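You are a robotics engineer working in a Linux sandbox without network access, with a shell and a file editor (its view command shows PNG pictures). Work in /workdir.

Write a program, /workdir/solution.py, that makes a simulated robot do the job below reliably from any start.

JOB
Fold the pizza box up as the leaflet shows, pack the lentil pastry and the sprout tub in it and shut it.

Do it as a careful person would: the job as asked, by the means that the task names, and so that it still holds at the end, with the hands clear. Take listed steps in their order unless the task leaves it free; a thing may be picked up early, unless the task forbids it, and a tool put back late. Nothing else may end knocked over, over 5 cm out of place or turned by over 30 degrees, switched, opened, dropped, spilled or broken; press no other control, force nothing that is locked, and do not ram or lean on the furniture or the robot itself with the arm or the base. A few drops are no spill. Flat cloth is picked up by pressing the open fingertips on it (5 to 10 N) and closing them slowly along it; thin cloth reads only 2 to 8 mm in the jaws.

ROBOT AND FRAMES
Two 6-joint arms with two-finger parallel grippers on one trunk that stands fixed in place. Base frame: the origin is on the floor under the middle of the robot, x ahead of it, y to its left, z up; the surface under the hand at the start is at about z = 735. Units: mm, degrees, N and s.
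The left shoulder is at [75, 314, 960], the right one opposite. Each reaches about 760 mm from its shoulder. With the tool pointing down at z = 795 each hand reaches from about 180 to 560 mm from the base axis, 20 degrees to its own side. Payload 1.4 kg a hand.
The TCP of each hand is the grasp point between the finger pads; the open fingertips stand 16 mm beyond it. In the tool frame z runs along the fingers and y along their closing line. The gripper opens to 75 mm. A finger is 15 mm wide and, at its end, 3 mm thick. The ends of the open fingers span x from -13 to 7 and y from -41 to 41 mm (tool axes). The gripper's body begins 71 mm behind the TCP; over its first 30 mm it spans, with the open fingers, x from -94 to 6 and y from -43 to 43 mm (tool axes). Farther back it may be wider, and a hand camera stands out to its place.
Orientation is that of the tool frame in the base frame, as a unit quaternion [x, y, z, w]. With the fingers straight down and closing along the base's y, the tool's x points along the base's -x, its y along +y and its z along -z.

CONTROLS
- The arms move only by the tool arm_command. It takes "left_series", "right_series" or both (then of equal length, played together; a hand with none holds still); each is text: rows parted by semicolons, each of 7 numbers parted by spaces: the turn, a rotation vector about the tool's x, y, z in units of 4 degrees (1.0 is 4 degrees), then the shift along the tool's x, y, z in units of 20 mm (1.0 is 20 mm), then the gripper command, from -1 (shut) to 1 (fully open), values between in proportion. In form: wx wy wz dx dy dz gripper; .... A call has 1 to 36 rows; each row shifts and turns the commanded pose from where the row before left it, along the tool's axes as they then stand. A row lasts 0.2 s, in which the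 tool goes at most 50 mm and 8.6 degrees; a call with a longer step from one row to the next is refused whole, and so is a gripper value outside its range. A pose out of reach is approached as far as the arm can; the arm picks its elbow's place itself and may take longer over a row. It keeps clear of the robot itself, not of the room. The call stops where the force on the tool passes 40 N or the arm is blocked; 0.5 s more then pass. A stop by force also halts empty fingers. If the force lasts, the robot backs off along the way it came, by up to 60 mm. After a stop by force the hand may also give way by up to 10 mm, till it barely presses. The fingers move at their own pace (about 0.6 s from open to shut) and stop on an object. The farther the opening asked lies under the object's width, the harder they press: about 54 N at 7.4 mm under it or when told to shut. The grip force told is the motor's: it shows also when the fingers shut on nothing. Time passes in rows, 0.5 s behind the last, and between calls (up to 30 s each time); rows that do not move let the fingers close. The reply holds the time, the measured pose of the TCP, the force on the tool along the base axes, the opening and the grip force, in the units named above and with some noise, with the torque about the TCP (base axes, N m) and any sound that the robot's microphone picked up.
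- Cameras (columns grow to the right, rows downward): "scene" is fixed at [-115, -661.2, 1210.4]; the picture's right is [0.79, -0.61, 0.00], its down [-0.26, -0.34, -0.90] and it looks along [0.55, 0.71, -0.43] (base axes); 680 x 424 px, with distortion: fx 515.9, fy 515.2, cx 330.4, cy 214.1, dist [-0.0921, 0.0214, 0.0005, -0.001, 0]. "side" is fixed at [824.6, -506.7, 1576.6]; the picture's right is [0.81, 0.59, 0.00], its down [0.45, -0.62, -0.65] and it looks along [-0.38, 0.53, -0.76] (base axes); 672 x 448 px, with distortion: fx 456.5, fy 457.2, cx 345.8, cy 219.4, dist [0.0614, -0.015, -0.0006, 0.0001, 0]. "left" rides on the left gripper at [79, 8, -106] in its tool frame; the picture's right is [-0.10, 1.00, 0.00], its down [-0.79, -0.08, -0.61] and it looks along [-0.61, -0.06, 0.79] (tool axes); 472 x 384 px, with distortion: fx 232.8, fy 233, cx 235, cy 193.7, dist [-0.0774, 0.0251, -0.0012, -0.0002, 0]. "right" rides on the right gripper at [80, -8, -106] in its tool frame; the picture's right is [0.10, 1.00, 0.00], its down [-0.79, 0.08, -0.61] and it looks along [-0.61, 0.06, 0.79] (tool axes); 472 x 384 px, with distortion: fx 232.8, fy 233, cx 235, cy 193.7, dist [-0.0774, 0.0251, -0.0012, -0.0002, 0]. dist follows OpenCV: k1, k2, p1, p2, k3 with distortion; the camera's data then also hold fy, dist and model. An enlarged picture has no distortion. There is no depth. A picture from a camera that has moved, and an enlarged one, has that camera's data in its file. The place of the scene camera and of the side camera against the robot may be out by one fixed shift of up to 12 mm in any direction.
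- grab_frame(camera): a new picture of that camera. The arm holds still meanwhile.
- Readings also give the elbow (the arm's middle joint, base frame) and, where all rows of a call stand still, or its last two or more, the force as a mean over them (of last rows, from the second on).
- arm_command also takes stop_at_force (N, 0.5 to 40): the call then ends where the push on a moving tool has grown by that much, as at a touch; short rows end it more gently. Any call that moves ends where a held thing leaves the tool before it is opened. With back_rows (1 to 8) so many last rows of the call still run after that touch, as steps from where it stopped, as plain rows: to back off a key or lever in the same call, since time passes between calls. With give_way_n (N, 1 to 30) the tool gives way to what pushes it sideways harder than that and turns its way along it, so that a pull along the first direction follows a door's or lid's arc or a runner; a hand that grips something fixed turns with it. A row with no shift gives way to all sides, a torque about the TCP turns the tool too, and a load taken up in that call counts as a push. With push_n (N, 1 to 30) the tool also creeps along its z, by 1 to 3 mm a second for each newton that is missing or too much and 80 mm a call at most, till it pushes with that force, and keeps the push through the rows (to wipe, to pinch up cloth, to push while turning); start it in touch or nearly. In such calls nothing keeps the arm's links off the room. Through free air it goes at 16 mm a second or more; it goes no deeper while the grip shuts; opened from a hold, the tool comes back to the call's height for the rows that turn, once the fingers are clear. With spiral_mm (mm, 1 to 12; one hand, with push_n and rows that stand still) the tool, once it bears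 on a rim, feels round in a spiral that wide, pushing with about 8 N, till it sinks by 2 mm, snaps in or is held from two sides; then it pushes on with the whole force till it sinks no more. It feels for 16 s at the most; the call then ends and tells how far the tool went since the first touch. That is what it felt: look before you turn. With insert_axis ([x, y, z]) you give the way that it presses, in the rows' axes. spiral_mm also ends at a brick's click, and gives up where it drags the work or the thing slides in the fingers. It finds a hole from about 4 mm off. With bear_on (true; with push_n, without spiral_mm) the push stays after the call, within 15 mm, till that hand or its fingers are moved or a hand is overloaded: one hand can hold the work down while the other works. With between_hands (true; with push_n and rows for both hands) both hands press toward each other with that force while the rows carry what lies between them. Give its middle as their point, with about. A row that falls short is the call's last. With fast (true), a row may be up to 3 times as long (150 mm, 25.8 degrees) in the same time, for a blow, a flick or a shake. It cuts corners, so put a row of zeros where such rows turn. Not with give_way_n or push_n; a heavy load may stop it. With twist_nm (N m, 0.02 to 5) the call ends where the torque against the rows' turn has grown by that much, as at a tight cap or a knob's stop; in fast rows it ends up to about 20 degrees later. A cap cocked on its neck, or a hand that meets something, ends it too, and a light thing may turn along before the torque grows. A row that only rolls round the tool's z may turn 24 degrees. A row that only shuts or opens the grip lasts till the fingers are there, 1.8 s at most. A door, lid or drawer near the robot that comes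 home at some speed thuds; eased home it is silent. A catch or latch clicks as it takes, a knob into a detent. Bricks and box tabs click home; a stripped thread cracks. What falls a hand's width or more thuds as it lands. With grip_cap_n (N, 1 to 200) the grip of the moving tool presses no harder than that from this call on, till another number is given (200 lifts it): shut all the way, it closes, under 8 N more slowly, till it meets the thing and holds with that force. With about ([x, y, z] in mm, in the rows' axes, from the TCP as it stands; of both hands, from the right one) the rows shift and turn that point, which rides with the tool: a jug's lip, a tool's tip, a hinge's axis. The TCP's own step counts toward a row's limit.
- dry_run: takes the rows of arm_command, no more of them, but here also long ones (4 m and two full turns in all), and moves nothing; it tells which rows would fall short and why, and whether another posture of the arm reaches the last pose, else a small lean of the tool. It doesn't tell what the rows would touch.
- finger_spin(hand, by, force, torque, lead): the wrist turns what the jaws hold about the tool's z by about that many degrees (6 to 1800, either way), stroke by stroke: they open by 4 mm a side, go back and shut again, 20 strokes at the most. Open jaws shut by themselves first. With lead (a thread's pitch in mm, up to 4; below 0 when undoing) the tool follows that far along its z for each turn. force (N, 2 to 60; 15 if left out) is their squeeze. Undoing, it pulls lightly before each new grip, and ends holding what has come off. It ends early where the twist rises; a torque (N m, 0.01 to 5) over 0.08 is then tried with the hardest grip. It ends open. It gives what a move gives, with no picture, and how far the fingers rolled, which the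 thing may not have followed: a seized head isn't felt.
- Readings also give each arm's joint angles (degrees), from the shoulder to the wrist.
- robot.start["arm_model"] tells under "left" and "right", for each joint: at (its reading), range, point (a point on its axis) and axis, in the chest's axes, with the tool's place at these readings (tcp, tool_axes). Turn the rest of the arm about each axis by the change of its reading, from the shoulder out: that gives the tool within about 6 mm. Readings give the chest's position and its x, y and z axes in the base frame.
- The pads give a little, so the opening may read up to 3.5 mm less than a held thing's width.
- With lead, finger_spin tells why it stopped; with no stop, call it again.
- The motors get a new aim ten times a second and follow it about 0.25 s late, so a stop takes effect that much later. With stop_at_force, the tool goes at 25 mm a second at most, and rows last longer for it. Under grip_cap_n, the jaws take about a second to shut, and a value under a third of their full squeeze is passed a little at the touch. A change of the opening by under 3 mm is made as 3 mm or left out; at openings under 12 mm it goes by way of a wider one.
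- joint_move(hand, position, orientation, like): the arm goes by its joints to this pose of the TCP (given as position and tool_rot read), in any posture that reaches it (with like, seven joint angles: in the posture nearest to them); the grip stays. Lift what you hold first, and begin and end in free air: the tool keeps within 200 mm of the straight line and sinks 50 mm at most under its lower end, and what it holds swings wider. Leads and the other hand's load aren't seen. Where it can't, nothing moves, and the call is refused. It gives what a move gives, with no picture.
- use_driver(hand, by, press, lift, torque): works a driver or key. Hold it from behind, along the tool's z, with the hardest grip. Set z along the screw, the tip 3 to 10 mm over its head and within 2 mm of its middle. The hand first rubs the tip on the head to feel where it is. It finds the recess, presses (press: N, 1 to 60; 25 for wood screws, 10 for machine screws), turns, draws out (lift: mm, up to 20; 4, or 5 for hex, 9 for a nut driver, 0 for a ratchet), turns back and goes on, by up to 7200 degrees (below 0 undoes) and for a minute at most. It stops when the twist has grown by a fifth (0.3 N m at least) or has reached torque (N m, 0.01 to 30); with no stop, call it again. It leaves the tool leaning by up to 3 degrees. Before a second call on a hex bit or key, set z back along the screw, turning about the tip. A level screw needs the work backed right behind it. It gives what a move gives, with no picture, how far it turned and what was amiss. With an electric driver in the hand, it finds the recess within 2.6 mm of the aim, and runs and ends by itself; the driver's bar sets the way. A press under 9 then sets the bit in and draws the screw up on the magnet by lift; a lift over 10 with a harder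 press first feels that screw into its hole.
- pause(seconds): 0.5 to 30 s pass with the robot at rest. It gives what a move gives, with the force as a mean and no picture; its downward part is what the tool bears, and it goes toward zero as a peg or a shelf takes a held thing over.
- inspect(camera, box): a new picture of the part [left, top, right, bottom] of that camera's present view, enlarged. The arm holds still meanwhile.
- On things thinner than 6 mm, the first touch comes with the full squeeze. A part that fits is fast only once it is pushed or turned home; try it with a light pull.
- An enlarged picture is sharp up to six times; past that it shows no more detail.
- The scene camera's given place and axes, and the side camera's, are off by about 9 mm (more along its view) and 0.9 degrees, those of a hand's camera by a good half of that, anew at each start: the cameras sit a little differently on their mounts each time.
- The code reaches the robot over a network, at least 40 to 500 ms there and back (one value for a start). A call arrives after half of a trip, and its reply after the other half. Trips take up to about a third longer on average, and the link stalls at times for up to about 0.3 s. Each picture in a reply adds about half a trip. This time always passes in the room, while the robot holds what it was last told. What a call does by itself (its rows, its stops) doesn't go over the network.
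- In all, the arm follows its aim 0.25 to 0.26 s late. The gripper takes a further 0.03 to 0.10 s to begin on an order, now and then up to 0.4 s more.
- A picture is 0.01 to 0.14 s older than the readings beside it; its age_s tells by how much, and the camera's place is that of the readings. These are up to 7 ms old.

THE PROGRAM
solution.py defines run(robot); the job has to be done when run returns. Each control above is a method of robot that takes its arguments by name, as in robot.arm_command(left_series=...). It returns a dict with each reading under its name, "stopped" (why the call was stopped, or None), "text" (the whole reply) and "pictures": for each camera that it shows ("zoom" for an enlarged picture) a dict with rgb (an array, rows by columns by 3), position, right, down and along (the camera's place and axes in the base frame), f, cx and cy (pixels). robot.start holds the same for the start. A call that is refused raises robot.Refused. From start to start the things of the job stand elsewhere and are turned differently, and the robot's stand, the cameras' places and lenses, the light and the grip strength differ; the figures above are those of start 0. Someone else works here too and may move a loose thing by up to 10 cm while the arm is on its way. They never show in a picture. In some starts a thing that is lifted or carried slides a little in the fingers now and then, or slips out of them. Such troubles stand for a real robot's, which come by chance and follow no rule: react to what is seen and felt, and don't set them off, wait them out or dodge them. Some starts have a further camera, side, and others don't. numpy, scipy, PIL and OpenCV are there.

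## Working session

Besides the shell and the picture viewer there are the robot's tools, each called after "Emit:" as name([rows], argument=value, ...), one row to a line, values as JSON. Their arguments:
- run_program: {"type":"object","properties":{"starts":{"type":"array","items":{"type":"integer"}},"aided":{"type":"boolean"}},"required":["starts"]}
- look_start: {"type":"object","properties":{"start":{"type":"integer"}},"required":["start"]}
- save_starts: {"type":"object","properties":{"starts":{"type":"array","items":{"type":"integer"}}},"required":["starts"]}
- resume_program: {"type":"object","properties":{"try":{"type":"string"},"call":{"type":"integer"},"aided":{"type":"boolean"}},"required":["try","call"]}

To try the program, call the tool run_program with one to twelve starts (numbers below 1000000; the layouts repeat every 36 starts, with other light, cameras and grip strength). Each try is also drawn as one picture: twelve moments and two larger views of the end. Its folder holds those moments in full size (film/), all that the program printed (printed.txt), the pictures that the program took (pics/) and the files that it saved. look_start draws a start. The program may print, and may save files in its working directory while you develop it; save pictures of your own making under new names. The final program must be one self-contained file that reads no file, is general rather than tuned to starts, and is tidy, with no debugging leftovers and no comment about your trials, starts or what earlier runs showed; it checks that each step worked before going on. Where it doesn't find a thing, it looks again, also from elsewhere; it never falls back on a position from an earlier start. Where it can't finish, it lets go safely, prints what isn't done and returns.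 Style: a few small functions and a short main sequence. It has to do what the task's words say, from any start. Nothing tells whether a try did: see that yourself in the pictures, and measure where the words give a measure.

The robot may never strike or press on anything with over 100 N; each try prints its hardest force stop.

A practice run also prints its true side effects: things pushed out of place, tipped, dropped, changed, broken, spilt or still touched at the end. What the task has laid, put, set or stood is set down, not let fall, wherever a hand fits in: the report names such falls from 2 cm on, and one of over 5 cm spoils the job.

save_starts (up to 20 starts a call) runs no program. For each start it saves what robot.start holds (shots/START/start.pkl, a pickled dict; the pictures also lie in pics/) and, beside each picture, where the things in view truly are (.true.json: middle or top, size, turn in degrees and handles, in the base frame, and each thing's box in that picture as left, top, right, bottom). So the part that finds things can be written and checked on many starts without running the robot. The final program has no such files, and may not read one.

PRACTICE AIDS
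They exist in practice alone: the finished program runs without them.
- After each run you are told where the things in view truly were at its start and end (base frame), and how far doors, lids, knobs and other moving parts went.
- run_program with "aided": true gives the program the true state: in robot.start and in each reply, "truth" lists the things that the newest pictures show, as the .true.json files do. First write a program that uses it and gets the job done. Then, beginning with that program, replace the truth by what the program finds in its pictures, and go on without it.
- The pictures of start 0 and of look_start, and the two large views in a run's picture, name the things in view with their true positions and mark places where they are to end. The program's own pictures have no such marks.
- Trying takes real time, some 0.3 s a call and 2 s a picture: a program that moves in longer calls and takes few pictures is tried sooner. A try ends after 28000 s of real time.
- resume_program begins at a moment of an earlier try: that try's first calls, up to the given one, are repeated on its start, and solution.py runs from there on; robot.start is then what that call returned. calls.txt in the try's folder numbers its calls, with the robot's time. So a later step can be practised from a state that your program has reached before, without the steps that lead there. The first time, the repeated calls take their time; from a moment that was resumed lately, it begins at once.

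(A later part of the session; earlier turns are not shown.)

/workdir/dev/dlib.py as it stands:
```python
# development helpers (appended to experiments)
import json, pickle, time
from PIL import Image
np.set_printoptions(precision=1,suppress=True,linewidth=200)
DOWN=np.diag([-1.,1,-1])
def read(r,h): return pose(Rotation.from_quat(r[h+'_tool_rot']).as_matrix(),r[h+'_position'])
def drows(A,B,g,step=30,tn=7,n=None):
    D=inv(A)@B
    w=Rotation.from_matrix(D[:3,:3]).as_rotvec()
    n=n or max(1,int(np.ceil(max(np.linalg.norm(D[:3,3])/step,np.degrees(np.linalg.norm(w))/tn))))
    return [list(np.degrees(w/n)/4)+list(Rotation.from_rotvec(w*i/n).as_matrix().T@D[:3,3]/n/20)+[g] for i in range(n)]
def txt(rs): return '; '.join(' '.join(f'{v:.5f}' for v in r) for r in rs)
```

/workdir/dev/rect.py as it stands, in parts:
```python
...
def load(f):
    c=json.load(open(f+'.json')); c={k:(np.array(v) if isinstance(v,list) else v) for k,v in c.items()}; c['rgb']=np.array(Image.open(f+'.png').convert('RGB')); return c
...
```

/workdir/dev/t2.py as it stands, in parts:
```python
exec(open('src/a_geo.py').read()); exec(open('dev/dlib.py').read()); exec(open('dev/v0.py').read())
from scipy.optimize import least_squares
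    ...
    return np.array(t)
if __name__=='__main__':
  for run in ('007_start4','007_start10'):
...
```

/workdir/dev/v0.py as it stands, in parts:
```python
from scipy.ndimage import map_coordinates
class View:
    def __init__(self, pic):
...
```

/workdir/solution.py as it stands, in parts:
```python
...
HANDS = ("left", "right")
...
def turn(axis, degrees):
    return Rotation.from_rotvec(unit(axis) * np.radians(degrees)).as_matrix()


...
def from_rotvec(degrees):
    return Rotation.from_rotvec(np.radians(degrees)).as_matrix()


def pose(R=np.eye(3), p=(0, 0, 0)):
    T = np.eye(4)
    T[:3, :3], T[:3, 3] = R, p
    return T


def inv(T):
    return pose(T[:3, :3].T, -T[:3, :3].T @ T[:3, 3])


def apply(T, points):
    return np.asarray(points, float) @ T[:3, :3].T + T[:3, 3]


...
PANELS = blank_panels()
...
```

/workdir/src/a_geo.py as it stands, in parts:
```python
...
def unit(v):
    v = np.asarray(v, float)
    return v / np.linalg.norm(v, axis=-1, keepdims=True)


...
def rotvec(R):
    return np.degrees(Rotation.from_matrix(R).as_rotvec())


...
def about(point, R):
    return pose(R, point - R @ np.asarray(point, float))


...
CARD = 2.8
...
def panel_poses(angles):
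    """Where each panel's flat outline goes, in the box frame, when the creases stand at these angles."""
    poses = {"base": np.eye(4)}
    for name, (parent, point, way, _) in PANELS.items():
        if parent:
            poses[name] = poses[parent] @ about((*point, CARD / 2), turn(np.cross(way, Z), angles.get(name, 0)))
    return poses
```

```bash
cd /workdir; cat > src/b_kin.py <<'E'


# ---------------------------------------------------------------- the arms' geometry

TABLE = 735.0
LIMITS = np.array([[-148, 173], [-88, 118], [2, 175], [-88, 88], [2, 178], [-118, 118]], float)
UPPER_ARM, FOREARM, WRIST, TCP = 264.0, np.array([-60.0, 0, 245]), 74.0, np.array([44.0, 0, 166.3])
OPEN = 75.0


def arm_base(hand):
    sign = 1 if hand == "right" else -1
    return sign, np.array([60.0, -300 * sign, 960])


def arm_frames(hand, q):
    """The frames of the six joints and of the tool."""
    sign, base = arm_base(hand)
    links = [pose(turn(Z, sign * q[0]), base), pose(turn(Y, q[1]), 20 * X), pose(turn(Y, q[2]), UPPER_ARM * Z),
             pose(turn(Y, q[3]), FOREARM), pose(turn(X, sign * (q[4] - 90)), WRIST * Z),
             pose(turn(Z, sign * q[5])), pose(p=TCP)]
    for i in range(1, len(links)):
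        links[i] = links[i - 1] @ links[i]
    return links


def arm_joints(hand, tool):
    """The joint angles for a tool pose, and the room (degrees) left to their limits: below 0 is out of reach."""
    sign, base = arm_base(hand)
    wrist = apply(tool, -TCP) - base
    heading = np.degrees(np.arctan2(wrist[1], wrist[0]))
    R = turn(Z, -heading) @ tool[:3, :3]
    pitch, lean, roll = np.arctan2(R[0, 2], R[2, 2]), -np.arcsin(np.clip(R[1, 2], -1, 1)), np.arctan2(R[1, 0], R[1, 1])
    out, up = np.hypot(*wrist[:2]) - 20 - WRIST * np.sin(pitch), wrist[2] - WRIST * np.cos(pitch)
    fore = np.linalg.norm(FOREARM)
    cosine = (out ** 2 + up ** 2 - UPPER_ARM ** 2 - fore ** 2) / (2 * UPPER_ARM * fore)
    bend = np.arccos(np.clip(cosine, -1, 1))
    shoulder = np.arctan2(out, up) - np.arctan2(fore * np.sin(bend), UPPER_ARM + fore * np.cos(bend))
    elbow = bend + np.arctan2(-FOREARM[0], FOREARM[2])
    q = np.degrees([0, shoulder, elbow, pitch % (2 * np.pi) - shoulder - elbow, sign * lean, sign * roll])
    q += [sign * heading, 0, 0, 0, 90, 0]
    stretch = (0.97 - cosine) * 100
    return q, min((q - LIMITS[:, 0]).min(), (LIMITS[:, 1] - q).min(), stretch)


def tool_pose(reply, hand):
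    return pose(Rotation.from_quat(reply[hand + "_tool_rot"]).as_matrix(), reply[hand + "_position"])
E
cat > src/c_belief.py <<'E'


# ---------------------------------------------------------------- what is known, and how well

CREASES = [name for name in PANELS if name != "base"]
SLACK = np.array([1.0, 1.0, 1.0, 0.3, 0.3, 0.3])


def nudge(x):
    return pose(from_rotvec(x[3:]), x[:3])


class Belief:
    """A Kalman filter over the box, its creases, the arms' reading errors and the cameras' mounts."""

    def __init__(self):
        spreads = {"box": [30, 30, 10], "creases": [0.05] * len(CREASES)}
        for camera in ("scene", "side"):
            spreads[camera] = [9, 9, 9, 0.8, 0.8, 0.8]
        for hand in HANDS:
            spreads[hand + " joints"] = [1.2, 1.5, 2, 3, 2, 3]
            spreads[hand + " base"] = [10, 8, 8]
            spreads[hand + " slack"] = SLACK
            spreads[hand + " mount"] = [5, 4, 5, 0.5, 0.5, 0.5]
        ends = np.cumsum([len(s) for s in spreads.values()])
        self.at = {name: np.arange(end - len(s), end) for (name, s), end in zip(spreads.items(), ends)}
        self.at.update({name: self.at["creases"][i:i + 1] for i, name in enumerate(CREASES)})
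        self.x = np.zeros(ends[-1])
        self.P = np.diag(np.concatenate(list(spreads.values())) ** 2.0)

    def __getitem__(self, name):
        return self.x[self.at[name]]

    def expect(self, name, value, spread):
        """Forget what was known of this part and take it to be `value`, give or take `spread`."""
        i = self.at[name]
        self.x[i] = value
        self.P[i, :] = self.P[:, i] = 0
        self.P[i, i] = np.square(spread)

    def loosen(self, name, spread):
        i = self.at[name]
        self.P[i, i] += np.square(spread)

    def spread(self, name):
        return np.sqrt(np.diag(self.P)[self.at[name]])

    def box(self):
        x, y, yaw = self["box"]
        return pose(turn(Z, yaw), (x, y, TABLE))

    def angles(self):
        return dict(zip(CREASES, self["creases"]))

    def tool(self, hand, read):
        """Where the tool truly is when it reads like this."""
        q = arm_joints(hand, read)[0]
        T = arm_frames(hand, q + self[hand + " joints"])[-1]
        slack = self[hand + " slack"]
        return pose(from_rotvec(slack[3:]) @ T[:3, :3], T[:3, 3] + self[hand + " base"] + slack[:3])

    def reading(self, hand, tool):
        """What the tool has to read to be truly at this pose, and the room to the joints' limits there."""
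        slack = self[hand + " slack"]
        T = pose(from_rotvec(-slack[3:]) @ tool[:3, :3], tool[:3, 3] - self[hand + " base"] - slack[:3])
        q, room = arm_joints(hand, T)
        read = arm_frames(hand, q - self[hand + " joints"])[-1]
        return read, min(room, arm_joints(hand, read)[1])

    def camera(self, view):
        if view.name not in HANDS:
            return view.pose @ nudge(self[view.name])
        return self.tool(view.name, view.pose @ inv(MOUNT[view.name])) @ self.mount(view.name)

    def mount(self, hand):
        return MOUNT[hand] @ nudge(self[hand + " mount"])

    def slopes(self, f, names):
        """The slopes of f() along the named parts of the state."""
        here = f()
        J = np.zeros((len(here), len(self.x)))
        for i in np.concatenate([self.at[name] for name in names]):
            self.x[i] += 0.01
            J[:, i] = (f() - here) / 0.01
            self.x[i] -= 0.01
        return J

    def correct(self, J, miss, noise):
        K = self.P @ J.T @ np.linalg.inv(J @ self.P @ J.T + np.eye(len(miss)) * np.square(noise))
        self.x += K @ miss
        self.P -= K @ J @ self.P
        self.P = (self.P + self.P.T) / 2
E
cat > dev/mk.sh <<'E'
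#!/bin/bash
# mk.sh experiment.py : library + experiment -> solution.py
cd /workdir; cat src/[a-y]_*.py dev/dlib.py "$@" > solution.py; python3 -m py_compile solution.py
E
chmod +x dev/mk.sh
python3 - <<'E'
import numpy as np
from scipy.spatial.transform import Rotation
for M in ([[-0.0974, -0.787, -0.6092], [0.9952, -0.0769, -0.0597], [0.0001, -0.6121, 0.7908]],[[0.0974, -0.787, -0.6093], [0.9952, 0.0775, 0.059], [0.0008, -0.6121, 0.7908]]):
    print(Rotation.from_matrix(M).as_euler('ZXY',degrees=True))
E
```

```text
[ 9.55830523e+01 -3.77421358e+01 -8.56512385e-03]
[ 8.43753558e+01 -3.77418073e+01 -5.75196258e-02]
```

```bash
cd /workdir; python3 - <<'E'
s=open('src/b_kin.py').read()
s=s.replace('OPEN = 75.0\n','''OPEN = 75.0
MOUNT = {"left": pose(turn(Z, 95.6) @ turn(X, -37.74), (79.5, 7.8, -107.4)),
         "right": pose(turn(Z, 84.4) @ turn(X, -37.74), (79.5, -7.8, -105.8))}
''')
open('src/b_kin.py','w').write(s)
s=open('src/a_geo.py').read()
s=s.replace('from scipy.spatial','from scipy.ndimage import map_coordinates\nfrom scipy.spatial')
open('src/a_geo.py','w').write(s)
E
cat > src/d_vision.py <<'E'


# ---------------------------------------------------------------- pictures

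class View:
    """One picture with its camera's data."""

    def __init__(self, name, picture):
        self.name = name
        self.rgb = cv2.GaussianBlur(picture["rgb"].astype(np.float32), (0, 0), 0.7)
        self.size = np.array(self.rgb.shape[1::-1])
        axes = np.column_stack([picture[k] for k in ("right", "down", "along")])
        self.pose = pose(Rotation.from_matrix(axes).as_matrix(), picture["position"])
        self.focal = np.array([picture["f"], picture.get("fy", picture["f"])])
        self.centre = np.array([picture["cx"], picture["cy"]])
        self.dist = np.array(picture.get("dist", np.zeros(5)), float)

    def pixels(self, points):
        """Where points, given in the camera's frame, fall in the picture."""
        n = points[..., :2] / np.maximum(points[..., 2:], 1e-3)
        x, y = n[..., :1], n[..., 1:]
        r2 = np.minimum(x * x + y * y, 3.0)
        k1, k2, p1, p2, k3 = self.dist
        skew = np.concatenate([2 * p1 * x * y + p2 * (r2 + 2 * x * x), p1 * (r2 + 2 * y * y) + 2 * p2 * x * y], -1)
        return (n * (1 + k1 * r2 + k2 * r2 ** 2 + k3 * r2 ** 3) + skew) * self.focal + self.centre

    def shows(self, points, border=3):
        uv = self.pixels(points)
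        return (points[..., 2] > 15) & (uv >= border).all(-1) & (uv < self.size - border).all(-1)

    def colours(self, uv):
        uv = uv.astype(np.float32)
        return cv2.remap(self.rgb, uv[..., 0], uv[..., 1], cv2.INTER_LINEAR, borderMode=cv2.BORDER_REPLICATE)


def outline_samples(step=5.0):
    """Points along the cut edges of the blank: panel, place, outward way."""
    outlines = [np.float32(panel[3]) for panel in PANELS.values()]
    found = []
    for k, outline in enumerate(outlines):
        for a, b in zip(outline, np.roll(outline, -1, 0)):
            out = np.sign(cv2.contourArea(outline, True)) * unit(b - a)[::-1] * (1, -1)
            count = int(np.linalg.norm(b - a) / step)
            for p in (a + (b - a) * (i + 0.5) / count for i in range(count)):
                if all(cv2.pointPolygonTest(o, tuple(map(float, p + out)), False) < 0 for o in outlines):
                    found.append((k, *p, *out))
    for x in np.r_[-63:-30:5, 33:66:5]:
        found += [(0, x, 82.3, 0, 1), (0, x, 87.0, 0, -1)]
    found = np.array(found)
    return found[:, 0].astype(int), found[:, 1:3], found[:, 3:]


EDGE_PANEL, EDGE_POINT, EDGE_OUT = outline_samples()
E
cat > src/f_rig.py <<'E'


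# ---------------------------------------------------------------- moving

class Trouble(Exception):
    """The job can't go on."""


def between(A, B, share):
    w = rotvec(B[:3, :3] @ A[:3, :3].T)
    return pose(from_rotvec(w * share) @ A[:3, :3], A[:3, 3] + (B[:3, 3] - A[:3, 3]) * share)


def gap(A, B):
    """How far apart two poses are: mm, degrees."""
    return np.linalg.norm(B[:3, 3] - A[:3, 3]), np.linalg.norm(rotvec(A[:3, :3].T @ B[:3, :3]))


def in_steps(start, path, step):
    """The poses of a path, no more than `step` mm and 7 degrees apart."""
    steps = []
    for A, B in zip([start] + path, path):
        mm, degrees = gap(A, B)
        count = max(1, int(np.ceil(max(mm / step, degrees / 7))))
        steps += [between(A, B, (i + 1) / count) for i in range(count)]
    return steps


class Rig:
    """The robot, with its newest readings and the poses that its hands were last told."""

    def __init__(self, robot):
        self.robot, self.now, self.belief = robot, robot.start, Belief()
        self.aim = {hand: tool_pose(self.now, hand) for hand in HANDS}
        self.opening = {hand: self.now[hand + "_opening"] for hand in HANDS}

    def tool(self, hand):
        """The hand's true pose in the base frame."""
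        return self.belief.tool(hand, tool_pose(self.now, hand))

    def told(self, hand):
        return self.belief.tool(hand, self.aim[hand])

    def force(self, hand):
        return np.array(self.now[hand + "_force"])

    def rows(self, hand, poses, opening):
        """Rows that lead through these true poses; the hand's aim goes along."""
        rows = []
        for T in poses:
            read = self.belief.reading(hand, T)[0]
            D, self.aim[hand] = inv(self.aim[hand]) @ read, read
            rows.append(" ".join(f"{v:.5f}" for v in (*rotvec(D[:3, :3]) / 4, *D[:3, 3] / 20, 2 * opening / OPEN - 1)))
        return ";".join(rows)

    def move(self, paths, step=30, opening=None, **options):
        """Lead one or both hands through lists of true poses. Returns why they were stopped, or None."""
        self.opening.update(opening or {})
        steps = {hand: in_steps(self.told(hand), list(path), step) for hand, path in paths.items()}
        count = max(map(len, steps.values()))
        for hand, poses in steps.items():
            if min(self.belief.reading(hand, T)[1] for T in poses) < -2:
                raise Trouble(f"the {hand} hand can't reach where it has to go")
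            poses += poses[-1:] * (count - len(poses))
        for first in range(0, count, 36):
            series = {hand + "_series": self.rows(hand, poses[first:first + 36], self.opening[hand])
                      for hand, poses in steps.items()}
            self.now = self.robot.arm_command(**series, **options)
            if self.now["stopped"]:
                break
        if self.now["stopped"] or "push_n" in options:
            self.aim.update({hand: tool_pose(self.now, hand) for hand in paths})
        return self.now["stopped"]

    def picture(self, camera, box=None):
        if box is None:
            return View(camera, self.robot.grab_frame(camera=camera)["pictures"][camera])
        return View(camera, self.robot.inspect(camera=camera, box=[int(v) for v in box])["pictures"]["zoom"])
E
cat > src/e_fit.py <<'E'


# ---------------------------------------------------------------- fitting the box to a picture

FINGERTIPS = np.array([[5.7, -40.0, 16.5], [5.7, 40.0, 16.5]])
HULLS = [cv2.convexHull(np.float32(panel[3]))[:, 0].astype(float) for panel in PANELS.values()]


def lineage(name):
    return [] if name == "base" else [name] + lineage(PANELS[name][0])


CARRIES = np.array([[crease in lineage(name) for crease in CREASES] for name in PANELS])


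def card_hits(poses, eye, points):
    """For each panel and each ray from the eye through a point: how far along the ray (1 is the point) they meet."""
    hits = np.full((len(poses), len(points)), np.inf)
    for k, (T, hull) in enumerate(zip(poses, HULLS)):
        a, b = apply(inv(T), eye), apply(inv(T), points)
        share = (CARD / 2 - a[2]) / (b[:, 2] - a[2] + 1e-9)
        p = a[:2] + share[:, None] * (b[:, :2] - a[:2])
        sides, to = np.roll(hull, -1, 0) - hull, p[:, None] - hull
        inside = (sides[:, 0] * to[..., 1] - sides[:, 1] * to[..., 0] >= 0).all(1)
        hits[k, inside & (share > 0)] = share[inside & (share > 0)]
    return hits


def edge_points(belief, view):
    """The card's edge points in the camera's frame, with their outward ways, and which of them are in view."""
    poses = np.array(list(panel_poses(belief.angles()).values()))
    seen = inv(belief.camera(view)) @ belief.box()
    eye = inv(seen)[:3, 3]
    T = poses[EDGE_PANEL]
    normal, out = T[:, :3, 2], np.einsum("nij,nj->ni", T[:, :3, :2], EDGE_OUT)
    middle = np.einsum("nij,nj->ni", T[:, :3, :2], EDGE_POINT) + T[:, :3, 3] + normal * CARD / 2
    points = middle + normal * np.sign(((eye - middle) * normal).sum(1, keepdims=True)) * CARD / 2
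    hits = card_hits(poses, eye, points)
    hits[EDGE_PANEL, np.arange(len(points))] = np.inf
    free = (hits.min(0) > 1) & view.shows(apply(seen, points))
    return poses, seen, points, out, np.cross(out, normal), free


def fit_box(belief, view, reach=(24, 24, 16, 12, 8, 5, 3, 3)):
    """Correct the belief so that the card's edges lie on those of the picture."""
    x0, P0 = belief.x.copy(), belief.P.copy()
    parts = ["box"] + [name for name in belief.at if name.startswith(view.name)]
    for far in reach:
        poses, seen, points, out, along, free = edge_points(belief, view)
        i = np.flatnonzero(free)
        if len(i) < 10:
            break
        uv = view.pixels(apply(seen, points[i]))
        slope = np.stack([view.pixels(apply(seen, points[i] + d * 0.01)) - uv for d in np.eye(3)], -1) / 0.01
        across = unit(np.einsum("nij,nj->ni", slope, along[i]))[:, ::-1] * (1, -1)
        across *= np.sign((np.einsum("nij,nj->ni", slope, out[i]) * across).sum(1, keepdims=True))
        pull = np.einsum("ni,nij->nj", across, slope)
        offsets = np.arange(-far - 1, far + 1.01, 0.5)
        colour = view.colours(uv[:, None] + across[:, None] * offsets[:, None])
        blue = colour[..., 2]
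        score = (blue[:, :-4] - blue[:, 4:]) / (blue[:, :-4] + 20)
        black = colour.max(-1) < 45
        wide = cv2.dilate(cv2.erode(black.astype(np.uint8), np.ones((1, min(13, 2 * far)))), np.ones((1, 25)))
        score[wide[:, 2:-2] > 0] = 0
        offsets = offsets[2:-2]
        k = np.clip(np.argmax(score * np.exp(-0.5 * (offsets / far) ** 2), 1), 1, len(offsets) - 2)
        a, b, c = (score[np.arange(len(i)), k + d] for d in (-1, 0, 1))
        miss = offsets[k] + 0.5 * np.clip(0.5 * (a - c) / np.minimum(a - 2 * b + c, -1e-6), -1, 1)
        good = b > 0.12

        def moved():
            D = inv(seen) @ inv(belief.camera(view)) @ belief.box()
            return np.r_[D[:3, 3], np.radians(rotvec(D[:3, :3]))]

        J = np.c_[pull, np.cross(points[i], pull)] @ belief.slopes(moved, parts)
        for j, name in enumerate(CREASES):
            _, point, way, _ = PANELS[name]
            swing = np.cross(poses[j + 1, :3, :3] @ np.cross(way, Z), points[i] - apply(poses[j + 1], (*point, CARD / 2)))
            J[:, belief.at[name][0]] = np.radians((swing * pull).sum(1)) * CARRIES[EDGE_PANEL[i], j]
        J, miss, i = J[good], miss[good], i[good]
        miss, step = miss + J @ (belief.x - x0), belief.x - x0
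        for round_ in range(10):
            left = miss - J @ step
            weight = 1 / (1 + (left / max(0.7, far * 0.6 * 0.75 ** round_)) ** 2) ** 2 / max(1.5, far) ** 2
            P = np.linalg.solve(np.eye(len(x0)) + P0 @ (J.T * weight) @ J, P0)
            step = P @ J.T @ (weight * miss)
        belief.x, belief.P = x0 + step, (P + P.T) / 2
    return np.abs(miss - J @ step), i


def fingertip(view, near, half):
    """The top of the dark finger that stands near this pixel, or None."""
    corner = np.maximum(np.round(near).astype(int) - half, 0)
    patch = view.rgb[corner[1]:corner[1] + 2 * half, corner[0]:corner[0] + 2 * half].mean(-1)
    dark, light = np.percentile(patch, 5), np.median(patch[:half // 2])
    blobs = cv2.connectedComponents(np.uint8(patch < (dark + light) / 2))[1]
    finger = np.bincount(blobs[-1], minlength=2)[1:].argmax() + 1
    rows, columns = np.nonzero(blobs == finger)
    if light < dark + 35 or len(rows) < 20 or rows.min() == 0:
        return None
    return corner + (columns[rows < rows.min() + half / 12].mean(), rows.min() - 0.5)


def find_mount(rig, hand):
    """Learn how the hand's camera sits from where it shows the open fingertips."""
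    view, belief = rig.picture(hand, (125, 90, 345, 255)), rig.belief

    def expected():
        return view.pixels(apply(inv(belief.mount(hand)), FINGERTIPS)).ravel()

    tips = [fingertip(view, near, 60) for near in expected().reshape(2, 2)]
    if any(tip is None for tip in tips):
        return False
    belief.correct(belief.slopes(expected, [hand + " mount"]), np.ravel(tips) - expected(), 1.0)
    return True
E
cat >> dev/dlib.py <<'E'
NAMES={'pizza box right side':'near','pizza box left side':'far','pizza box right front ear':'near front ear','pizza box left front ear':'far front ear','pizza box right back ear':'near back ear','pizza box left back ear':'far back ear','pizza box front wall':'front','pizza box wall top':'top','pizza box inner wall':'inner','pizza box back wall':'back','pizza box lid':'lid','pizza box lid flap':'flap','pizza box right lid wing':'near wing','pizza box left lid wing':'far wing'}
def truth(r):
    T={t['name']:t for t in r.get('truth') or []}
    out={NAMES[k]:t['now'] for k,t in T.items() if k in NAMES}
    b=T.get('pizza box')
    box=None
    if b: box=[b['centre'][0],b['centre'][1],(b['yaw']%360)-180,b['centre'][2],b['tilt']]
    return box,out
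def overlay(belief,view,sc=1):
    poses,seen,points,out,along,free=edge_points(belief,view)
    im=cv2.resize(np.uint8(view.rgb),None,fx=sc,fy=sc,interpolation=cv2.INTER_CUBIC)
    for p in view.pixels(apply(seen,points[free])): cv2.circle(im,tuple(np.round((p+.5)*sc-.5).astype(int)),1 if sc>1 else 0,(255,0,0),-1)
    return im
def tool_at(rig,p,z,x,tip=(0,0,16)):
    """true pose: tool point `tip` at box point p, fingers along z, camera side toward x (box frame)"""
    z=unit(z); x=unit(np.asarray(x,float)-z*(z@x))
    R=np.column_stack([x,np.cross(z,x),z])
    return rig.belief.box()@pose(R,np.asarray(p,float)-R@tip)
def zoom(rig,cam,p,mm=150):
    v=View(cam,rig.robot.start['pictures'][cam]) if cam in rig.robot.start.get('pictures',{}) else rig.fixed[cam]
    P=apply(inv(rig.belief.camera(v))@rig.belief.box(),p); uv=v.pixels(P); h=mm*v.focal[0]/P[2]
    b=[max(0,uv[0]-h),max(0,uv[1]-h*.63),min(v.size[0],uv[0]+h),min(v.size[1],uv[1]+h*.63)]
    r=rig.robot.inspect(camera=cam,box=[int(x) for x in b]); return r
def show(rig,tag,p=(0,0,20),mm=170,cams=('scene','side')):
    A={};box=None
    for cam in cams:
        r=zoom(rig,cam,p,mm); b,a=truth(r); A.update(a); box=b or box
    print(tag,'box',box,{k:round(v) for k,v in A.items() if abs(v)>=.5}); return box,A
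def where(rig,h,tag='',tip=(0,0,16)):
    B=inv(rig.belief.box())
    print('  ',tag,h,'tip',apply(B@rig.tool(h),tip),'told',apply(B@rig.told(h),tip),'F',B[:3,:3]@rig.force(h),'open',rig.now[h+'_opening'],rig.now['stopped'] or '',[l for l in rig.now['text'].split('\n') if 'sound' in l or 'heard' in l] or '')
def save(rig,name): pickle.dump((rig.belief.x,rig.belief.P,rig.aim,rig.opening,rig.fixed),open(name+'.pkl','wb'))
def calibrate(rig):
    b=rig.belief; rig.fixed={c:View(c,p) for c,p in rig.robot.start['pictures'].items() if c not in HANDS}
    box,_=truth(rig.robot.start); b.expect('box',box[:3],[.5,.5,.4])
    for h in ('right','left'):
        home=rig.tool(h); sg=1 if h=='right' else -1
        for k,(p,z,x) in enumerate((((-30,-40*sg,140),(0,0,-1),(-1,-.5*sg,0)),((-20,-40*sg,90),(.3,.3*sg,-1),(-1,.3*sg,0)),((-30,-30*sg,110),(-.2,.3*sg,-1),(-.3,-sg,0)))):
            rig.move({h:[tool_at(rig,p,z,x)]})
            if k==0: print(find_mount(rig,h),b[h+' mount'])
            b.expect(h+' slack',0,SLACK); pre=rig.tool(h)
            v=rig.picture(h); res,i=fit_box(b,v,(40,30,24,24,16,12,8,5,3,3))
            print(h,(res<1.2).sum(),len(res),gap(pre,rig.tool(h)),b[h+' joints'],b[h+' base'],b[h+' slack'])
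        rig.move({h:[home]})
E
cat > dev/e3.py <<'E'
def run(robot):
    rig=Rig(robot); calibrate(rig); b=rig.belief
    # stiffness and touch
    for h,p in (('left',(20,50,0)),('right',(-150,-30,0))):
        z=(.15,-.25,-1) if h=='left' else (0,0,-1); x=(-1,.5,0) if h=='left' else (-1,-.5,0)
        T=lambda dz: tool_at(rig,np.add(p,(0,0,dz)),z,x)
        rig.move({h:[T(60),T(15)]},opening={h:0 if h=='right' else 75}); where(rig,h)
        for dz in (6,3,0,-3,-6,-9,-3,3,15):
            rig.move({h:[T(dz)]},step=5); where(rig,h,dz)
        rig.move({h:[T(-15)]},step=3,stop_at_force=4); where(rig,h,'stop'); print(rig.now['text'][-300:])
        rig.move({h:[rig.told(h)]*5},push_n=10,bear_on=True); where(rig,h,'push'); print(rig.now['text'][-300:])
        rig.move({h:[T(15)]},step=5); where(rig,h,'up')
        rig.move({h:[T(100)@pose(p=(0,0,-40))]}); where(rig,h,'up')
        if h=='left': rig.move({h:[tool_at(rig,(-50,200,200),z,x)]})
E
dev/mk.sh dev/e3.py
```

```text
(no output)
```

Emit:
run_program(starts=[4], aided=true)

```text
start 4: the program crashed; ended at 0 s after 1 calls; force stops 0; side effects: none; picture: runs/009_start4/film.png
truly, at the start (base frame, mm): pizza box middle [452.0, -78.0, 736.0], turned 179.0 degrees; lentil pastry middle [352.0, 186.0, 749.0], turned -69.0 degrees; pizza box inside top [452.0, -80.0, 738.0], turned 179.0 degrees; sprout tub middle [504.0, 222.0, 752.0], turned -95.0 degrees; pizza box lid flap middle [444.0, -410.0, 736.0], turned to 0.0 degrees (shut 90.0, open 0.0); pizza box right lid wing middle [346.0, -305.0, 736.0], turned to 0.0 degrees (shut 90.0, open 0.0); pizza box lid middle [446.0, -304.0, 736.0], turned to 0.0 degrees (shut 90.0, open 0.0); pizza box left lid wing middle [547.0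, -310.0, 736.0], turned to 0.0 degrees (shut 90.0, open 0.0); pizza box right back ear middle [339.0, -191.0, 736.0], turned to 0.0 degrees (shut 90.0, open 0.0); pizza box back wall middle [449.0, -194.0, 736.0], turned to -0.0 degrees (shut 90.0, open 0.0); pizza box left back ear middle [559.0, -196.0, 736.0], turned to 0.0 degrees (shut 90.0, open 0.0); pizza box right side middle [341.0, -76.0, 736.0], turned to 0.0 degrees (shut 90.0, open 0.0)
truly, at the end (base frame, mm): pizza box middle [452.0, -78.0, 736.0], turned 179.0 degrees; lentil pastry middle [352.0, 186.0, 749.0], turned -69.0 degrees; pizza box inside top [452.0, -80.0, 738.0], turned 179.0 degrees; sprout tub middle [504.0, 222.0, 752.0], turned -95.0 degrees; pizza box lid flap middle [444.0, -410.0, 736.0], turned to 0.0 degrees (shut 90.0, open 0.0); pizza box right lid wing middle [346.0, -305.0, 736.0], turned to 0.0 degrees (shut 90.0, open 0.0); pizza box lid middle [446.0, -304.0, 736.0], turned to 0.0 degrees (shut 90.0, open 0.0); pizza box left lid wing middle [547.0, -310.0, 736.0], turned to 0.0 degrees (shut 90.0, open 0.0); pizza box right back ear middle [339.0, -191.0, 736.0], turned to 0.0 degrees (shut 90.0, open 0.0); pizza box back wall middle [449.0, -194.0, 736.0], turned to -0.0 degrees (shut 90.0, open 0.0); pizza box left back ear middle [559.0, -196.0, 736.0], turned to 0.0 degrees (shut 90.0, open 0.0); pizza box right side middle [341.0, -76.0, 736.0], turned to 0.0 degrees (shut 90.0, open 0.0)
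truly, parts that move: pizza box lid flap turns from 90 (shut) to 0 (open) degrees: 0 at the start, 0 to 0 on the way, 0 at the end; pizza box right lid wing turns from 90 (shut) to 0 (open) degrees: 0 at the start, 0 to 0 on the way, 0 at the end; pizza box lid turns from 90 (shut) to 0 (open) degrees: 0 at the start, 0 to 0 on the way, 0 at the end; pizza box left lid wing turns from 90 (shut) to 0 (open) degrees: 0 at the start, 0 to 0 on the way, 0 at the end; pizza box right back ear turns from 90 (shut) to 0 (open) degrees: 0 at the start, 0 to 0 on the way, 0 at the end; pizza box back wall turns from 90 (shut) to 0 (open) degrees: -0 at the start, -0 to -0 on the way, -0 at the end; pizza box left back ear turns from 90 (shut) to 0 (open) degrees: 0 at the start, 0 to 0 on the way, 0 at the end; pizza box right side turns from 90 (shut) to 0 (open) degrees: 0 at the start, 0 to 0 on the way, 0 at the end
Traceback (most recent call last):
  File "solution.py", line 544, in run
    rig=Rig(robot); calibrate(rig); b=rig.belief
                    ~~~~~~~~~^^^^^
  File "solution.py", line 537, in calibrate
    rig.move({h:[tool_at(rig,p,z,x)]})
    ~~~~~~~~^^^^^^^^^^^^^^^^^^^^^^^^^^
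  File "solution.py", line 476, in move
    self.now = self.robot.arm_command(**series, **options)
               ~~~~~~~~~~~~~~~~~~~~~~^^^^^^^^^^^^^^^^^^^^^
Refused: 1.00267 is not a number from -1 to 1
```

```bash
cd /workdir; cat $(ls -d runs/* | tail -1)/printed.txt | cut -c1-260
```

```text
Traceback (most recent call last):
  File "solution.py", line 544, in run
    rig=Rig(robot); calibrate(rig); b=rig.belief
                    ~~~~~~~~~^^^^^
  File "solution.py", line 537, in calibrate
    rig.move({h:[tool_at(rig,p,z,x)]})
    ~~~~~~~~^^^^^^^^^^^^^^^^^^^^^^^^^^
  File "solution.py", line 476, in move
    self.now = self.robot.arm_command(**series, **options)
               ~~~~~~~~~~~~~~~~~~~~~~^^^^^^^^^^^^^^^^^^^^^
Refused: 1.00267 is not a number from -1 to 1
```

```bash
cd /workdir; sed -i 's/self.opening = {hand: self.now\[hand + "_opening"\] for hand in HANDS}/self.opening = {hand: min(OPEN, self.now[hand + "_opening"]) for hand in HANDS}/' src/f_rig.py
cat >> dev/dlib.py <<'E'
import builtins
_LOG=open('log.txt','w')
def print(*a,**k): builtins.print(*a,**k,file=_LOG,flush=True)
E
cat > dev/mock.py <<'E'
"""kinematic mock: python3 dev/mock.py START  (runs solution.py; pictures are blank)"""
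import sys,os,pickle,json,glob,runpy,numpy as np
from scipy.spatial.transform import Rotation as Rot
class Mock:
    class Refused(Exception): pass
    def __init__(s,n,G,start=None):
        s.G=G; s.start=start or pickle.load(open(f'/workdir/shots/{n}/start.pkl','rb'))
        if start is None: s.start['truth']=[t for f in glob.glob(f'/workdir/shots/{n}/pics/*.true.json') for t in json.load(open(f))['things']]
        s.first=pickle.load(open(f'/workdir/shots/{n}/start.pkl','rb'))
        s.T={h:G['tool_pose'](s.start,h) for h in ('left','right')}; s.o={h:75. for h in s.T}; s.n=0; s.t=0; s.trace=[]
    def reply(s):
        r=dict(stopped=None,text='',pictures={},t=s.t,truth=[])
        for h,T in s.T.items():
            r[h+'_position']=T[:3,3].tolist(); r[h+'_tool_rot']=Rot.from_matrix(T[:3,:3]).as_quat().tolist(); r[h+'_force']=[0,0,0]; r[h+'_moment']=[0,0,0]; r[h+'_opening']=s.o[h]; r[h+'_grasp_force']=0
        return r
    def arm_command(s,left_series=None,right_series=None,**kw):
        s.n+=1
        S={h:[list(map(float,r.split())) for r in t.split(';')] for h,t in (('left',left_series),('right',right_series)) if t}
        assert len({len(v) for v in S.values()})==1
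        n=len(list(S.values())[0]); assert n<=36; s.t+=n*.2+.7
        for i in range(n):
            for h,R in S.items():
                r=np.array(R[i]); assert abs(r[6])<=1 and np.linalg.norm(r[:3])*4<=8.6 and np.linalg.norm(r[3:6])*20<=50,r
                s.T[h]=s.T[h]@s.G['pose'](s.G['from_rotvec'](r[:3]*4),r[3:6]*20); s.o[h]=(r[6]+1)*37.5
            s.trace.append((s.n,dict(s.T),dict(s.o)))
        return s.reply()
    def pause(s,seconds): s.n+=1; s.t+=seconds; return s.reply()
    def pic(s,c):
        p=dict(s.first['pictures'][c]); p['rgb']=np.full_like(p['rgb'],128)
        if c in s.T:
            C=s.T[c]@s.G['MOUNT'][c]; p.update(position=C[:3,3],right=C[:3,0],down=C[:3,1],along=C[:3,2])
        return p
    def grab_frame(s,camera): s.n+=1; return dict(pictures={camera:s.pic(camera)},text='',stopped=None,truth=[])
    def inspect(s,camera,box): s.n+=1; return dict(pictures={'zoom':s.pic(camera)},text='',stopped=None,truth=[])
if __name__=='__main__':
    os.makedirs('/tmp/mock',exist_ok=True); os.chdir('/tmp/mock')
    G=runpy.run_path('/workdir/solution.py'); G['run'].__globals__['MOCK']=True
    m=Mock(int(sys.argv[1]),G); G['run'](m); print('mock ok',m.n,'calls',round(m.t),'s')
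E
python3 - <<'E'
s=open('/workdir/src/e_fit.py').read()
s=s.replace('''    for far in reach:
        poses, seen''','''    miss, J, step, i = np.zeros(0), np.zeros((0, len(x0))), np.zeros(len(x0)), np.zeros(0, int)
    for far in reach:
        poses, seen''').replace('''        i = np.flatnonzero(free)
        if len(i) < 10:
            break
''','''        if free.sum() < 10:
            break
        i = np.flatnonzero(free)
''')
open('/workdir/src/e_fit.py','w').write(s)
E
dev/mk.sh dev/e3.py; python3 dev/mock.py 4
```

```text
Traceback (most recent call last):
  File "/workdir/dev/mock.py", line 38, in <module>
    m=Mock(int(sys.argv[1]),G); G['run'](m); print('mock ok',m.n,'calls',round(m.t),'s')
                                ~~~~~~~~^^^
  File "/workdir/solution.py", line 548, in run
    rig=Rig(robot); calibrate(rig); b=rig.belief
                    ~~~~~~~~~^^^^^
  File "/workdir/solution.py", line 538, in calibrate
    rig.move({h:[tool_at(rig,p,z,x)]})
    ~~~~~~~~^^^^^^^^^^^^^^^^^^^^^^^^^^
  File "/workdir/solution.py", line 472, in move
    raise Trouble(f"the {hand} hand can't reach where it has to go")
<run_path>.Trouble: the left hand can't reach where it has to go
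```

```bash
cd /workdir; cat >> dev/dlib.py <<'E'
def leaned(rig,h,T,room=6,tip=(0,0,16)):
    p=apply(T,tip); ax=np.cross(unit((p-arm_base(h)[1])*(1,1,0)),Z)
    for a in range(0,60,2):
        U=about(p,turn(ax,a))@T
        if rig.belief.reading(h,U)[1]>=room: return U
    raise Trouble('no lean')
E
sed -i 's/rig.move({h:\[tool_at(rig,p,z,x)\]})/rig.move({h:[leaned(rig,h,tool_at(rig,p,z,x))]})/' dev/dlib.py; dev/mk.sh dev/e3.py; python3 dev/mock.py 32
```

```text
mock ok 45 calls 63 s
```

Emit:
run_program(starts=[32], aided=true)

```text
start 32: the program ran to its end; ended at 58 s after 45 calls; force stops 0; side effects: none; picture: runs/010_start32/film.png
truly, at the start (base frame, mm): pizza box middle [417.0, -25.0, 736.0], turned 175.0 degrees; lentil pastry middle [325.0, 228.0, 749.0], turned -87.0 degrees; pizza box inside top [417.0, -26.0, 738.0], turned 175.0 degrees; sprout tub middle [452.0, 219.0, 752.0], turned -93.0 degrees; pizza box right back ear middle [297.0, -129.0, 736.0], turned to 0.0 degrees (shut 90.0, open 0.0); pizza box right side middle [307.0, -14.0, 736.0], turned to 0.0 degrees (shut 90.0, open 0.0); pizza box back wall middle [407.0, -140.0, 736.0], turned to -0.0 degrees (shut 90.0, open 0.0); pizza box right lid wing middle [296.0, -244.0, 736.0], turned to 0.0 degrees (shut 90.0, open 0.0); pizza box right front ear middle [318.0, 102.0, 736.0], turned to -0.0 degrees (shut 90.0, open 0.0); pizza box inner wall middle [433.0, 145.0, 736.0], turned to 0.0 degrees (shut 90.0, open 0.0); pizza box lid middle [396.0, -250.0, 736.0], turned to 0.0 degrees (shut 90.0, open 0.0); pizza box front wall middle [428.0, 91.0, 736.0], turned to -0.0 degrees (shut 90.0, open 0.0); pizza box wall top middle [431.0, 118.0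, 736.0], turned to -0.0 degrees (shut 90.0, open 0.0); pizza box left back ear middle [517.0, -150.0, 736.0], turned to 0.0 degrees (shut 90.0, open 0.0); pizza box left side middle [528.0, -35.0, 736.0], turned to 0.0 degrees (shut 90.0, open 0.0); pizza box left lid wing middle [496.0, -263.0, 736.0], turned to 0.0 degrees (shut 90.0, open 0.0)
truly, at the end (base frame, mm): pizza box middle [417.0, -25.0, 736.0], turned 175.0 degrees; lentil pastry middle [325.0, 228.0, 749.0], turned -87.0 degrees; pizza box inside top [417.0, -26.0, 738.0], turned 175.0 degrees; sprout tub middle [452.0, 219.0, 752.0], turned -93.0 degrees; pizza box right side middle [307.0, -14.0, 736.0], turned to 0.0 degrees (shut 90.0, open 0.0); pizza box right back ear middle [297.0, -129.0, 736.0], turned to 0.0 degrees (shut 90.0, open 0.0); pizza box right front ear middle [318.0, 102.0, 736.0], turned to -0.0 degrees (shut 90.0, open 0.0); pizza box inner wall middle [433.0, 145.0, 736.0], turned to 0.0 degrees (shut 90.0, open 0.0); pizza box back wall middle [407.0, -140.0, 736.0], turned to -0.0 degrees (shut 90.0, open 0.0); pizza box wall top middle [431.0, 118.0, 736.0], turned to -0.0 degrees (shut 90.0, open 0.0); pizza box front wall middle [428.0, 91.0, 736.0], turned to -0.0 degrees (shut 90.0, open 0.0); pizza box right lid wing middle [296.0, -244.0, 736.0], turned to 0.0 degrees (shut 90.0, open 0.0); pizza box left front ear middle [538.0, 82.0, 736.0], turned to -0.0 degrees (shut 90.0, open 0.0); pizza box lid middle [396.0, -250.0, 736.0], turned to 0.0 degrees (shut 90.0, open 0.0); pizza box left side middle [528.0, -35.0, 736.0], turned to 0.0 degrees (shut 90.0, open 0.0); pizza box left back ear middle [517.0, -150.0, 736.0], turned to 0.0 degrees (shut 90.0,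 open 0.0)
truly, parts that move: pizza box right back ear turns from 90 (shut) to 0 (open) degrees: 0 at the start, 0 to 0 on the way, 0 at the end; pizza box right side turns from 90 (shut) to 0 (open) degrees: 0 at the start, 0 to 0 on the way, 0 at the end; pizza box back wall turns from 90 (shut) to 0 (open) degrees: -0 at the start, -0 to -0 on the way, -0 at the end; pizza box right lid wing turns from 90 (shut) to 0 (open) degrees: 0 at the start, 0 to 0 on the way, 0 at the end; pizza box right front ear turns from 90 (shut) to 0 (open) degrees: -0 at the start, -0 to -0 on the way, -0 at the end; pizza box inner wall turns from 90 (shut) to 0 (open) degrees: 0 at the start, 0 to 0 on the way, 0 at the end; pizza box lid turns from 90 (shut) to 0 (open) degrees: 0 at the start, 0 to 0 on the way, 0 at the end; pizza box front wall turns from 90 (shut) to 0 (open) degrees: -0 at the start, -0 to -0 on the way, -0 at the end
```

```bash
cd /workdir; cat $(ls -d runs/* | tail -1)/log.txt | cut -c1-260
```

```text
True [-1.4  2.9 -0.9 -0.1 -0.   0. ]
right 228 250 (np.float64(4.51206737360157), np.float64(3.725534808953694)) [-0.  -0.3 -0.1 -1.9  0.8  2.7] [-8.  -0.7 -2.5] [-0.1 -0.  -0.   0.  -0.1 -0. ]
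right 172 180 (np.float64(2.9868109987883265), np.float64(0.8318305954661673)) [-0.2 -0.3  0.4 -2.6  1.4  2.7] [-12.    2.3  -0.7] [-0.1 -0.2  0.  -0.1 -0.  -0.1]
right 181 181 (np.float64(0.6112237283111005), np.float64(0.3112801763608701)) [-0.2 -0.3  0.4 -2.4  1.3  2.8] [-11.3   2.3  -0.5] [-0.1  0.1  0.1  0.   0.  -0.1]
True [ 0.3  1.6 -6.1 -0.  -0.   0.3]
left 295 299 (np.float64(8.781875828292957), np.float64(2.183684907108386)) [-0.3  0.5  0.5  1.   0.6  0.3] [ 3.7  0.4 -0.3] [ 0.  0. -0.  0.  0.  0.]
left 215 227 (np.float64(1.9010734809050451), np.float64(0.9523724722207112)) [-0.6  0.3  1.1  1.2  0.3 -0.2] [ 6.5 -2.1  0.3] [-0.   0.3 -0.2  0.2  0.1 -0.2]
left 267 271 (np.float64(1.088868759029629), np.float64(0.3239181070190506)) [-0.7  0.2  1.1  1.3  0.1 -0.4] [ 6.9 -2.8  0.2] [ 0.2  0.2  0.3 -0.  -0.   0.2]
    left tip [ 1.1 96.2 32.9] told [20. 50. 15.] F [-3.1  1.7  1.2] open 74.9  
   6 left tip [ 1.4 96.1 23.8] told [20. 50.  6.] F [-1.5  1.1  1. ] open 74.9  
   3 left tip [ 0.3 95.9 20.8] told [20. 50.  3.] F [-4.5  3.8  2.3] open 74.9  
   0 left tip [ 1.  95.6 18.8] told [20. 50. -0.] F [-1.5  0.2  0.8] open 74.9  
   -3 left tip [ 0.5 95.9 15.3] told [20. 50. -3.] F [ 2.4 -1.4 -0.5] open 74.9  
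   -6 left tip [ 0.8 96.9 12.6] told [20. 50. -6.] F [-2.2  0.8  3.4] open 74.9  
   -9 left tip [ 1.1 96.6  9. ] told [20. 50. -9.] F [ 1.1 -0.4  0.1] open 74.9  
   -3 left tip [ 0.2 96.3 14.1] told [20. 50. -3.] F [ 2.9 -1.2 -0.5] open 74.9  
   3 left tip [ 0.9 96.6 19.8] told [20. 50.  3.] F [ 0.   0.7 -1.4] open 74.9  
   15 left tip [ 0.9 96.6 32.7] told [20. 50. 15.] F [-0.4  0.1 -0.7] open 74.9  
   stop left tip [ 1.6 96.8 29.7] told [ 1.6 96.8 29.7] F [ 1.5 -0.2 -0.5] open 74.9 stopped in row 3 (left hand): the force on the tool changed by as much as was asked; the commanded pose now lies on the row's line, as far along as the tool got 
n about the tool's z of: [120.0, -110.0]
chest position: [0.0, -0.0, 959.8]
chest axes: [[1.0, 0.0, 0.0], [0.0, 1.0, 0.0], [0.0, 0.0, 1.0]]
stopped in row 3 (left hand): the force on the tool changed by as much as was asked; the commanded pose now lies on the row's line, as far along as the tool got
   push left tip [ 5.3 92.3 11.4] told [ 5.3 92.3 11.4] F [-2.5  0.8  1.8] open 74.9  
t_opening: 74.9
right_grasp_force: 0.1
right_joint angles: [34.2, 25.7, 0.0, 80.0, 76.4, 88.2, 30.9]
right_elbow: [171.1, -224.0, 1198.0]
left joints allow a turn about the tool's z of: [130.0, -110.0]
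chest position: [0.0, -0.0, 959.8]
chest axes: [[1.0, 0.0, 0.0], [0.0, 1.0, 0.0], [0.0, 0.0, 1.0]]
   up left tip [20.9 48.8 12.1] told [20. 50. 15.] F [-4.6  2.7  1.1] open 74.9  
   up left tip [ 12.9  58.9 132.9] told [ 14.2  59.6 138.4] F [ 5.2 -3.1 -0.6] open 74.9  
    right tip [-152.1  -30.2   17. ] told [-150.  -30.   15.] F [ 0.4 -0.1  1.2] open 0.0  
   6 right tip [-151.5  -29.3    8.7] told [-150.  -30.    6.] F [-0.4  1.1  0.9] open 0.0  
   3 right tip [-151.3  -29.1    5.4] told [-150.  -30.    3.] F [-1.9 -1.4  1. ] open 0.0  
   0 right tip [-150.6  -28.2    2.3] told [-150.  -30.   -0.] F [-1.5 -1.8  1.7] open 0.0  
   -3 right tip [-150.9  -27.5    0.1] told [-150.  -30.   -3.] F [-0.6 -0.8  1.8] open 0.0  
   -6 right tip [-150.9  -27.7   -0.9] told [-150.  -30.   -6.] F [ 0.4 -1.7  7.6] open 0.0  
   -9 right tip [-151.3  -28.    -1.6] told [-150.  -30.   -9.] F [-0.4 -2.1 16. ] open 0.0  
   -3 right tip [-150.4  -27.9   -0.3] told [-150.  -30.   -3.] F [1.8 2.9 4.1] open 0.0  
   3 right tip [-150.5  -28.1    2.7] told [-150.  -30.    3.] F [-0.  -0.6 -1.3] open 0.0  
   15 right tip [-150.6  -28.4   15.2] told [-150.  -30.   15.] F [ 0.   0.8 -1.7] open 0.0  
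   stop right tip [-151.5  -28.4    0.1] told [-151.5  -28.4    0.1] F [0.1 0.7 1.3] open 0.0 stopped in row 8 (right hand): the force on the tool changed by as much as was asked; the commanded pose now lies on the row's line, as far along as the tool got 
 about the tool's z of: [100.0, -140.0]
chest position: [0.0, -0.0, 959.8]
chest axes: [[1.0, 0.0, 0.0], [0.0, 1.0, 0.0], [0.0, 0.0, 1.0]]
stopped in row 8 (right hand): the force on the tool changed by as much as was asked; the commanded pose now lies on the row's line, as far along as the tool got
   push right tip [-151.7  -28.9   -1. ] told [-151.7  -28.9   -1. ] F [-0.5 -0.1 11.9] open 0.0  
 0.0
right_grasp_force: 43.7
right_joint angles: [46.9, 40.6, 0.0, 105.8, 36.3, 88.4, 22.2]
right_elbow: [191.1, -160.0, 1160.9]
right joints allow a turn about the tool's z of: [100.0, -140.0]
chest position: [-0.1, -0.0, 959.8]
chest axes: [[1.0, 0.0, 0.0001], [0.0, 1.0, 0.0], [-0.0001, 0.0, 1.0]]
   up right tip [-149.6  -29.9    8.4] told [-150.  -30.   15.] F [ 2.4  2.4 -1.2] open 0.0  
   up right tip [-150.3  -32.5  134.1] told [-150.  -30.  140.] F [ 0.3 -0.4 -1.2] open 0.0  
```

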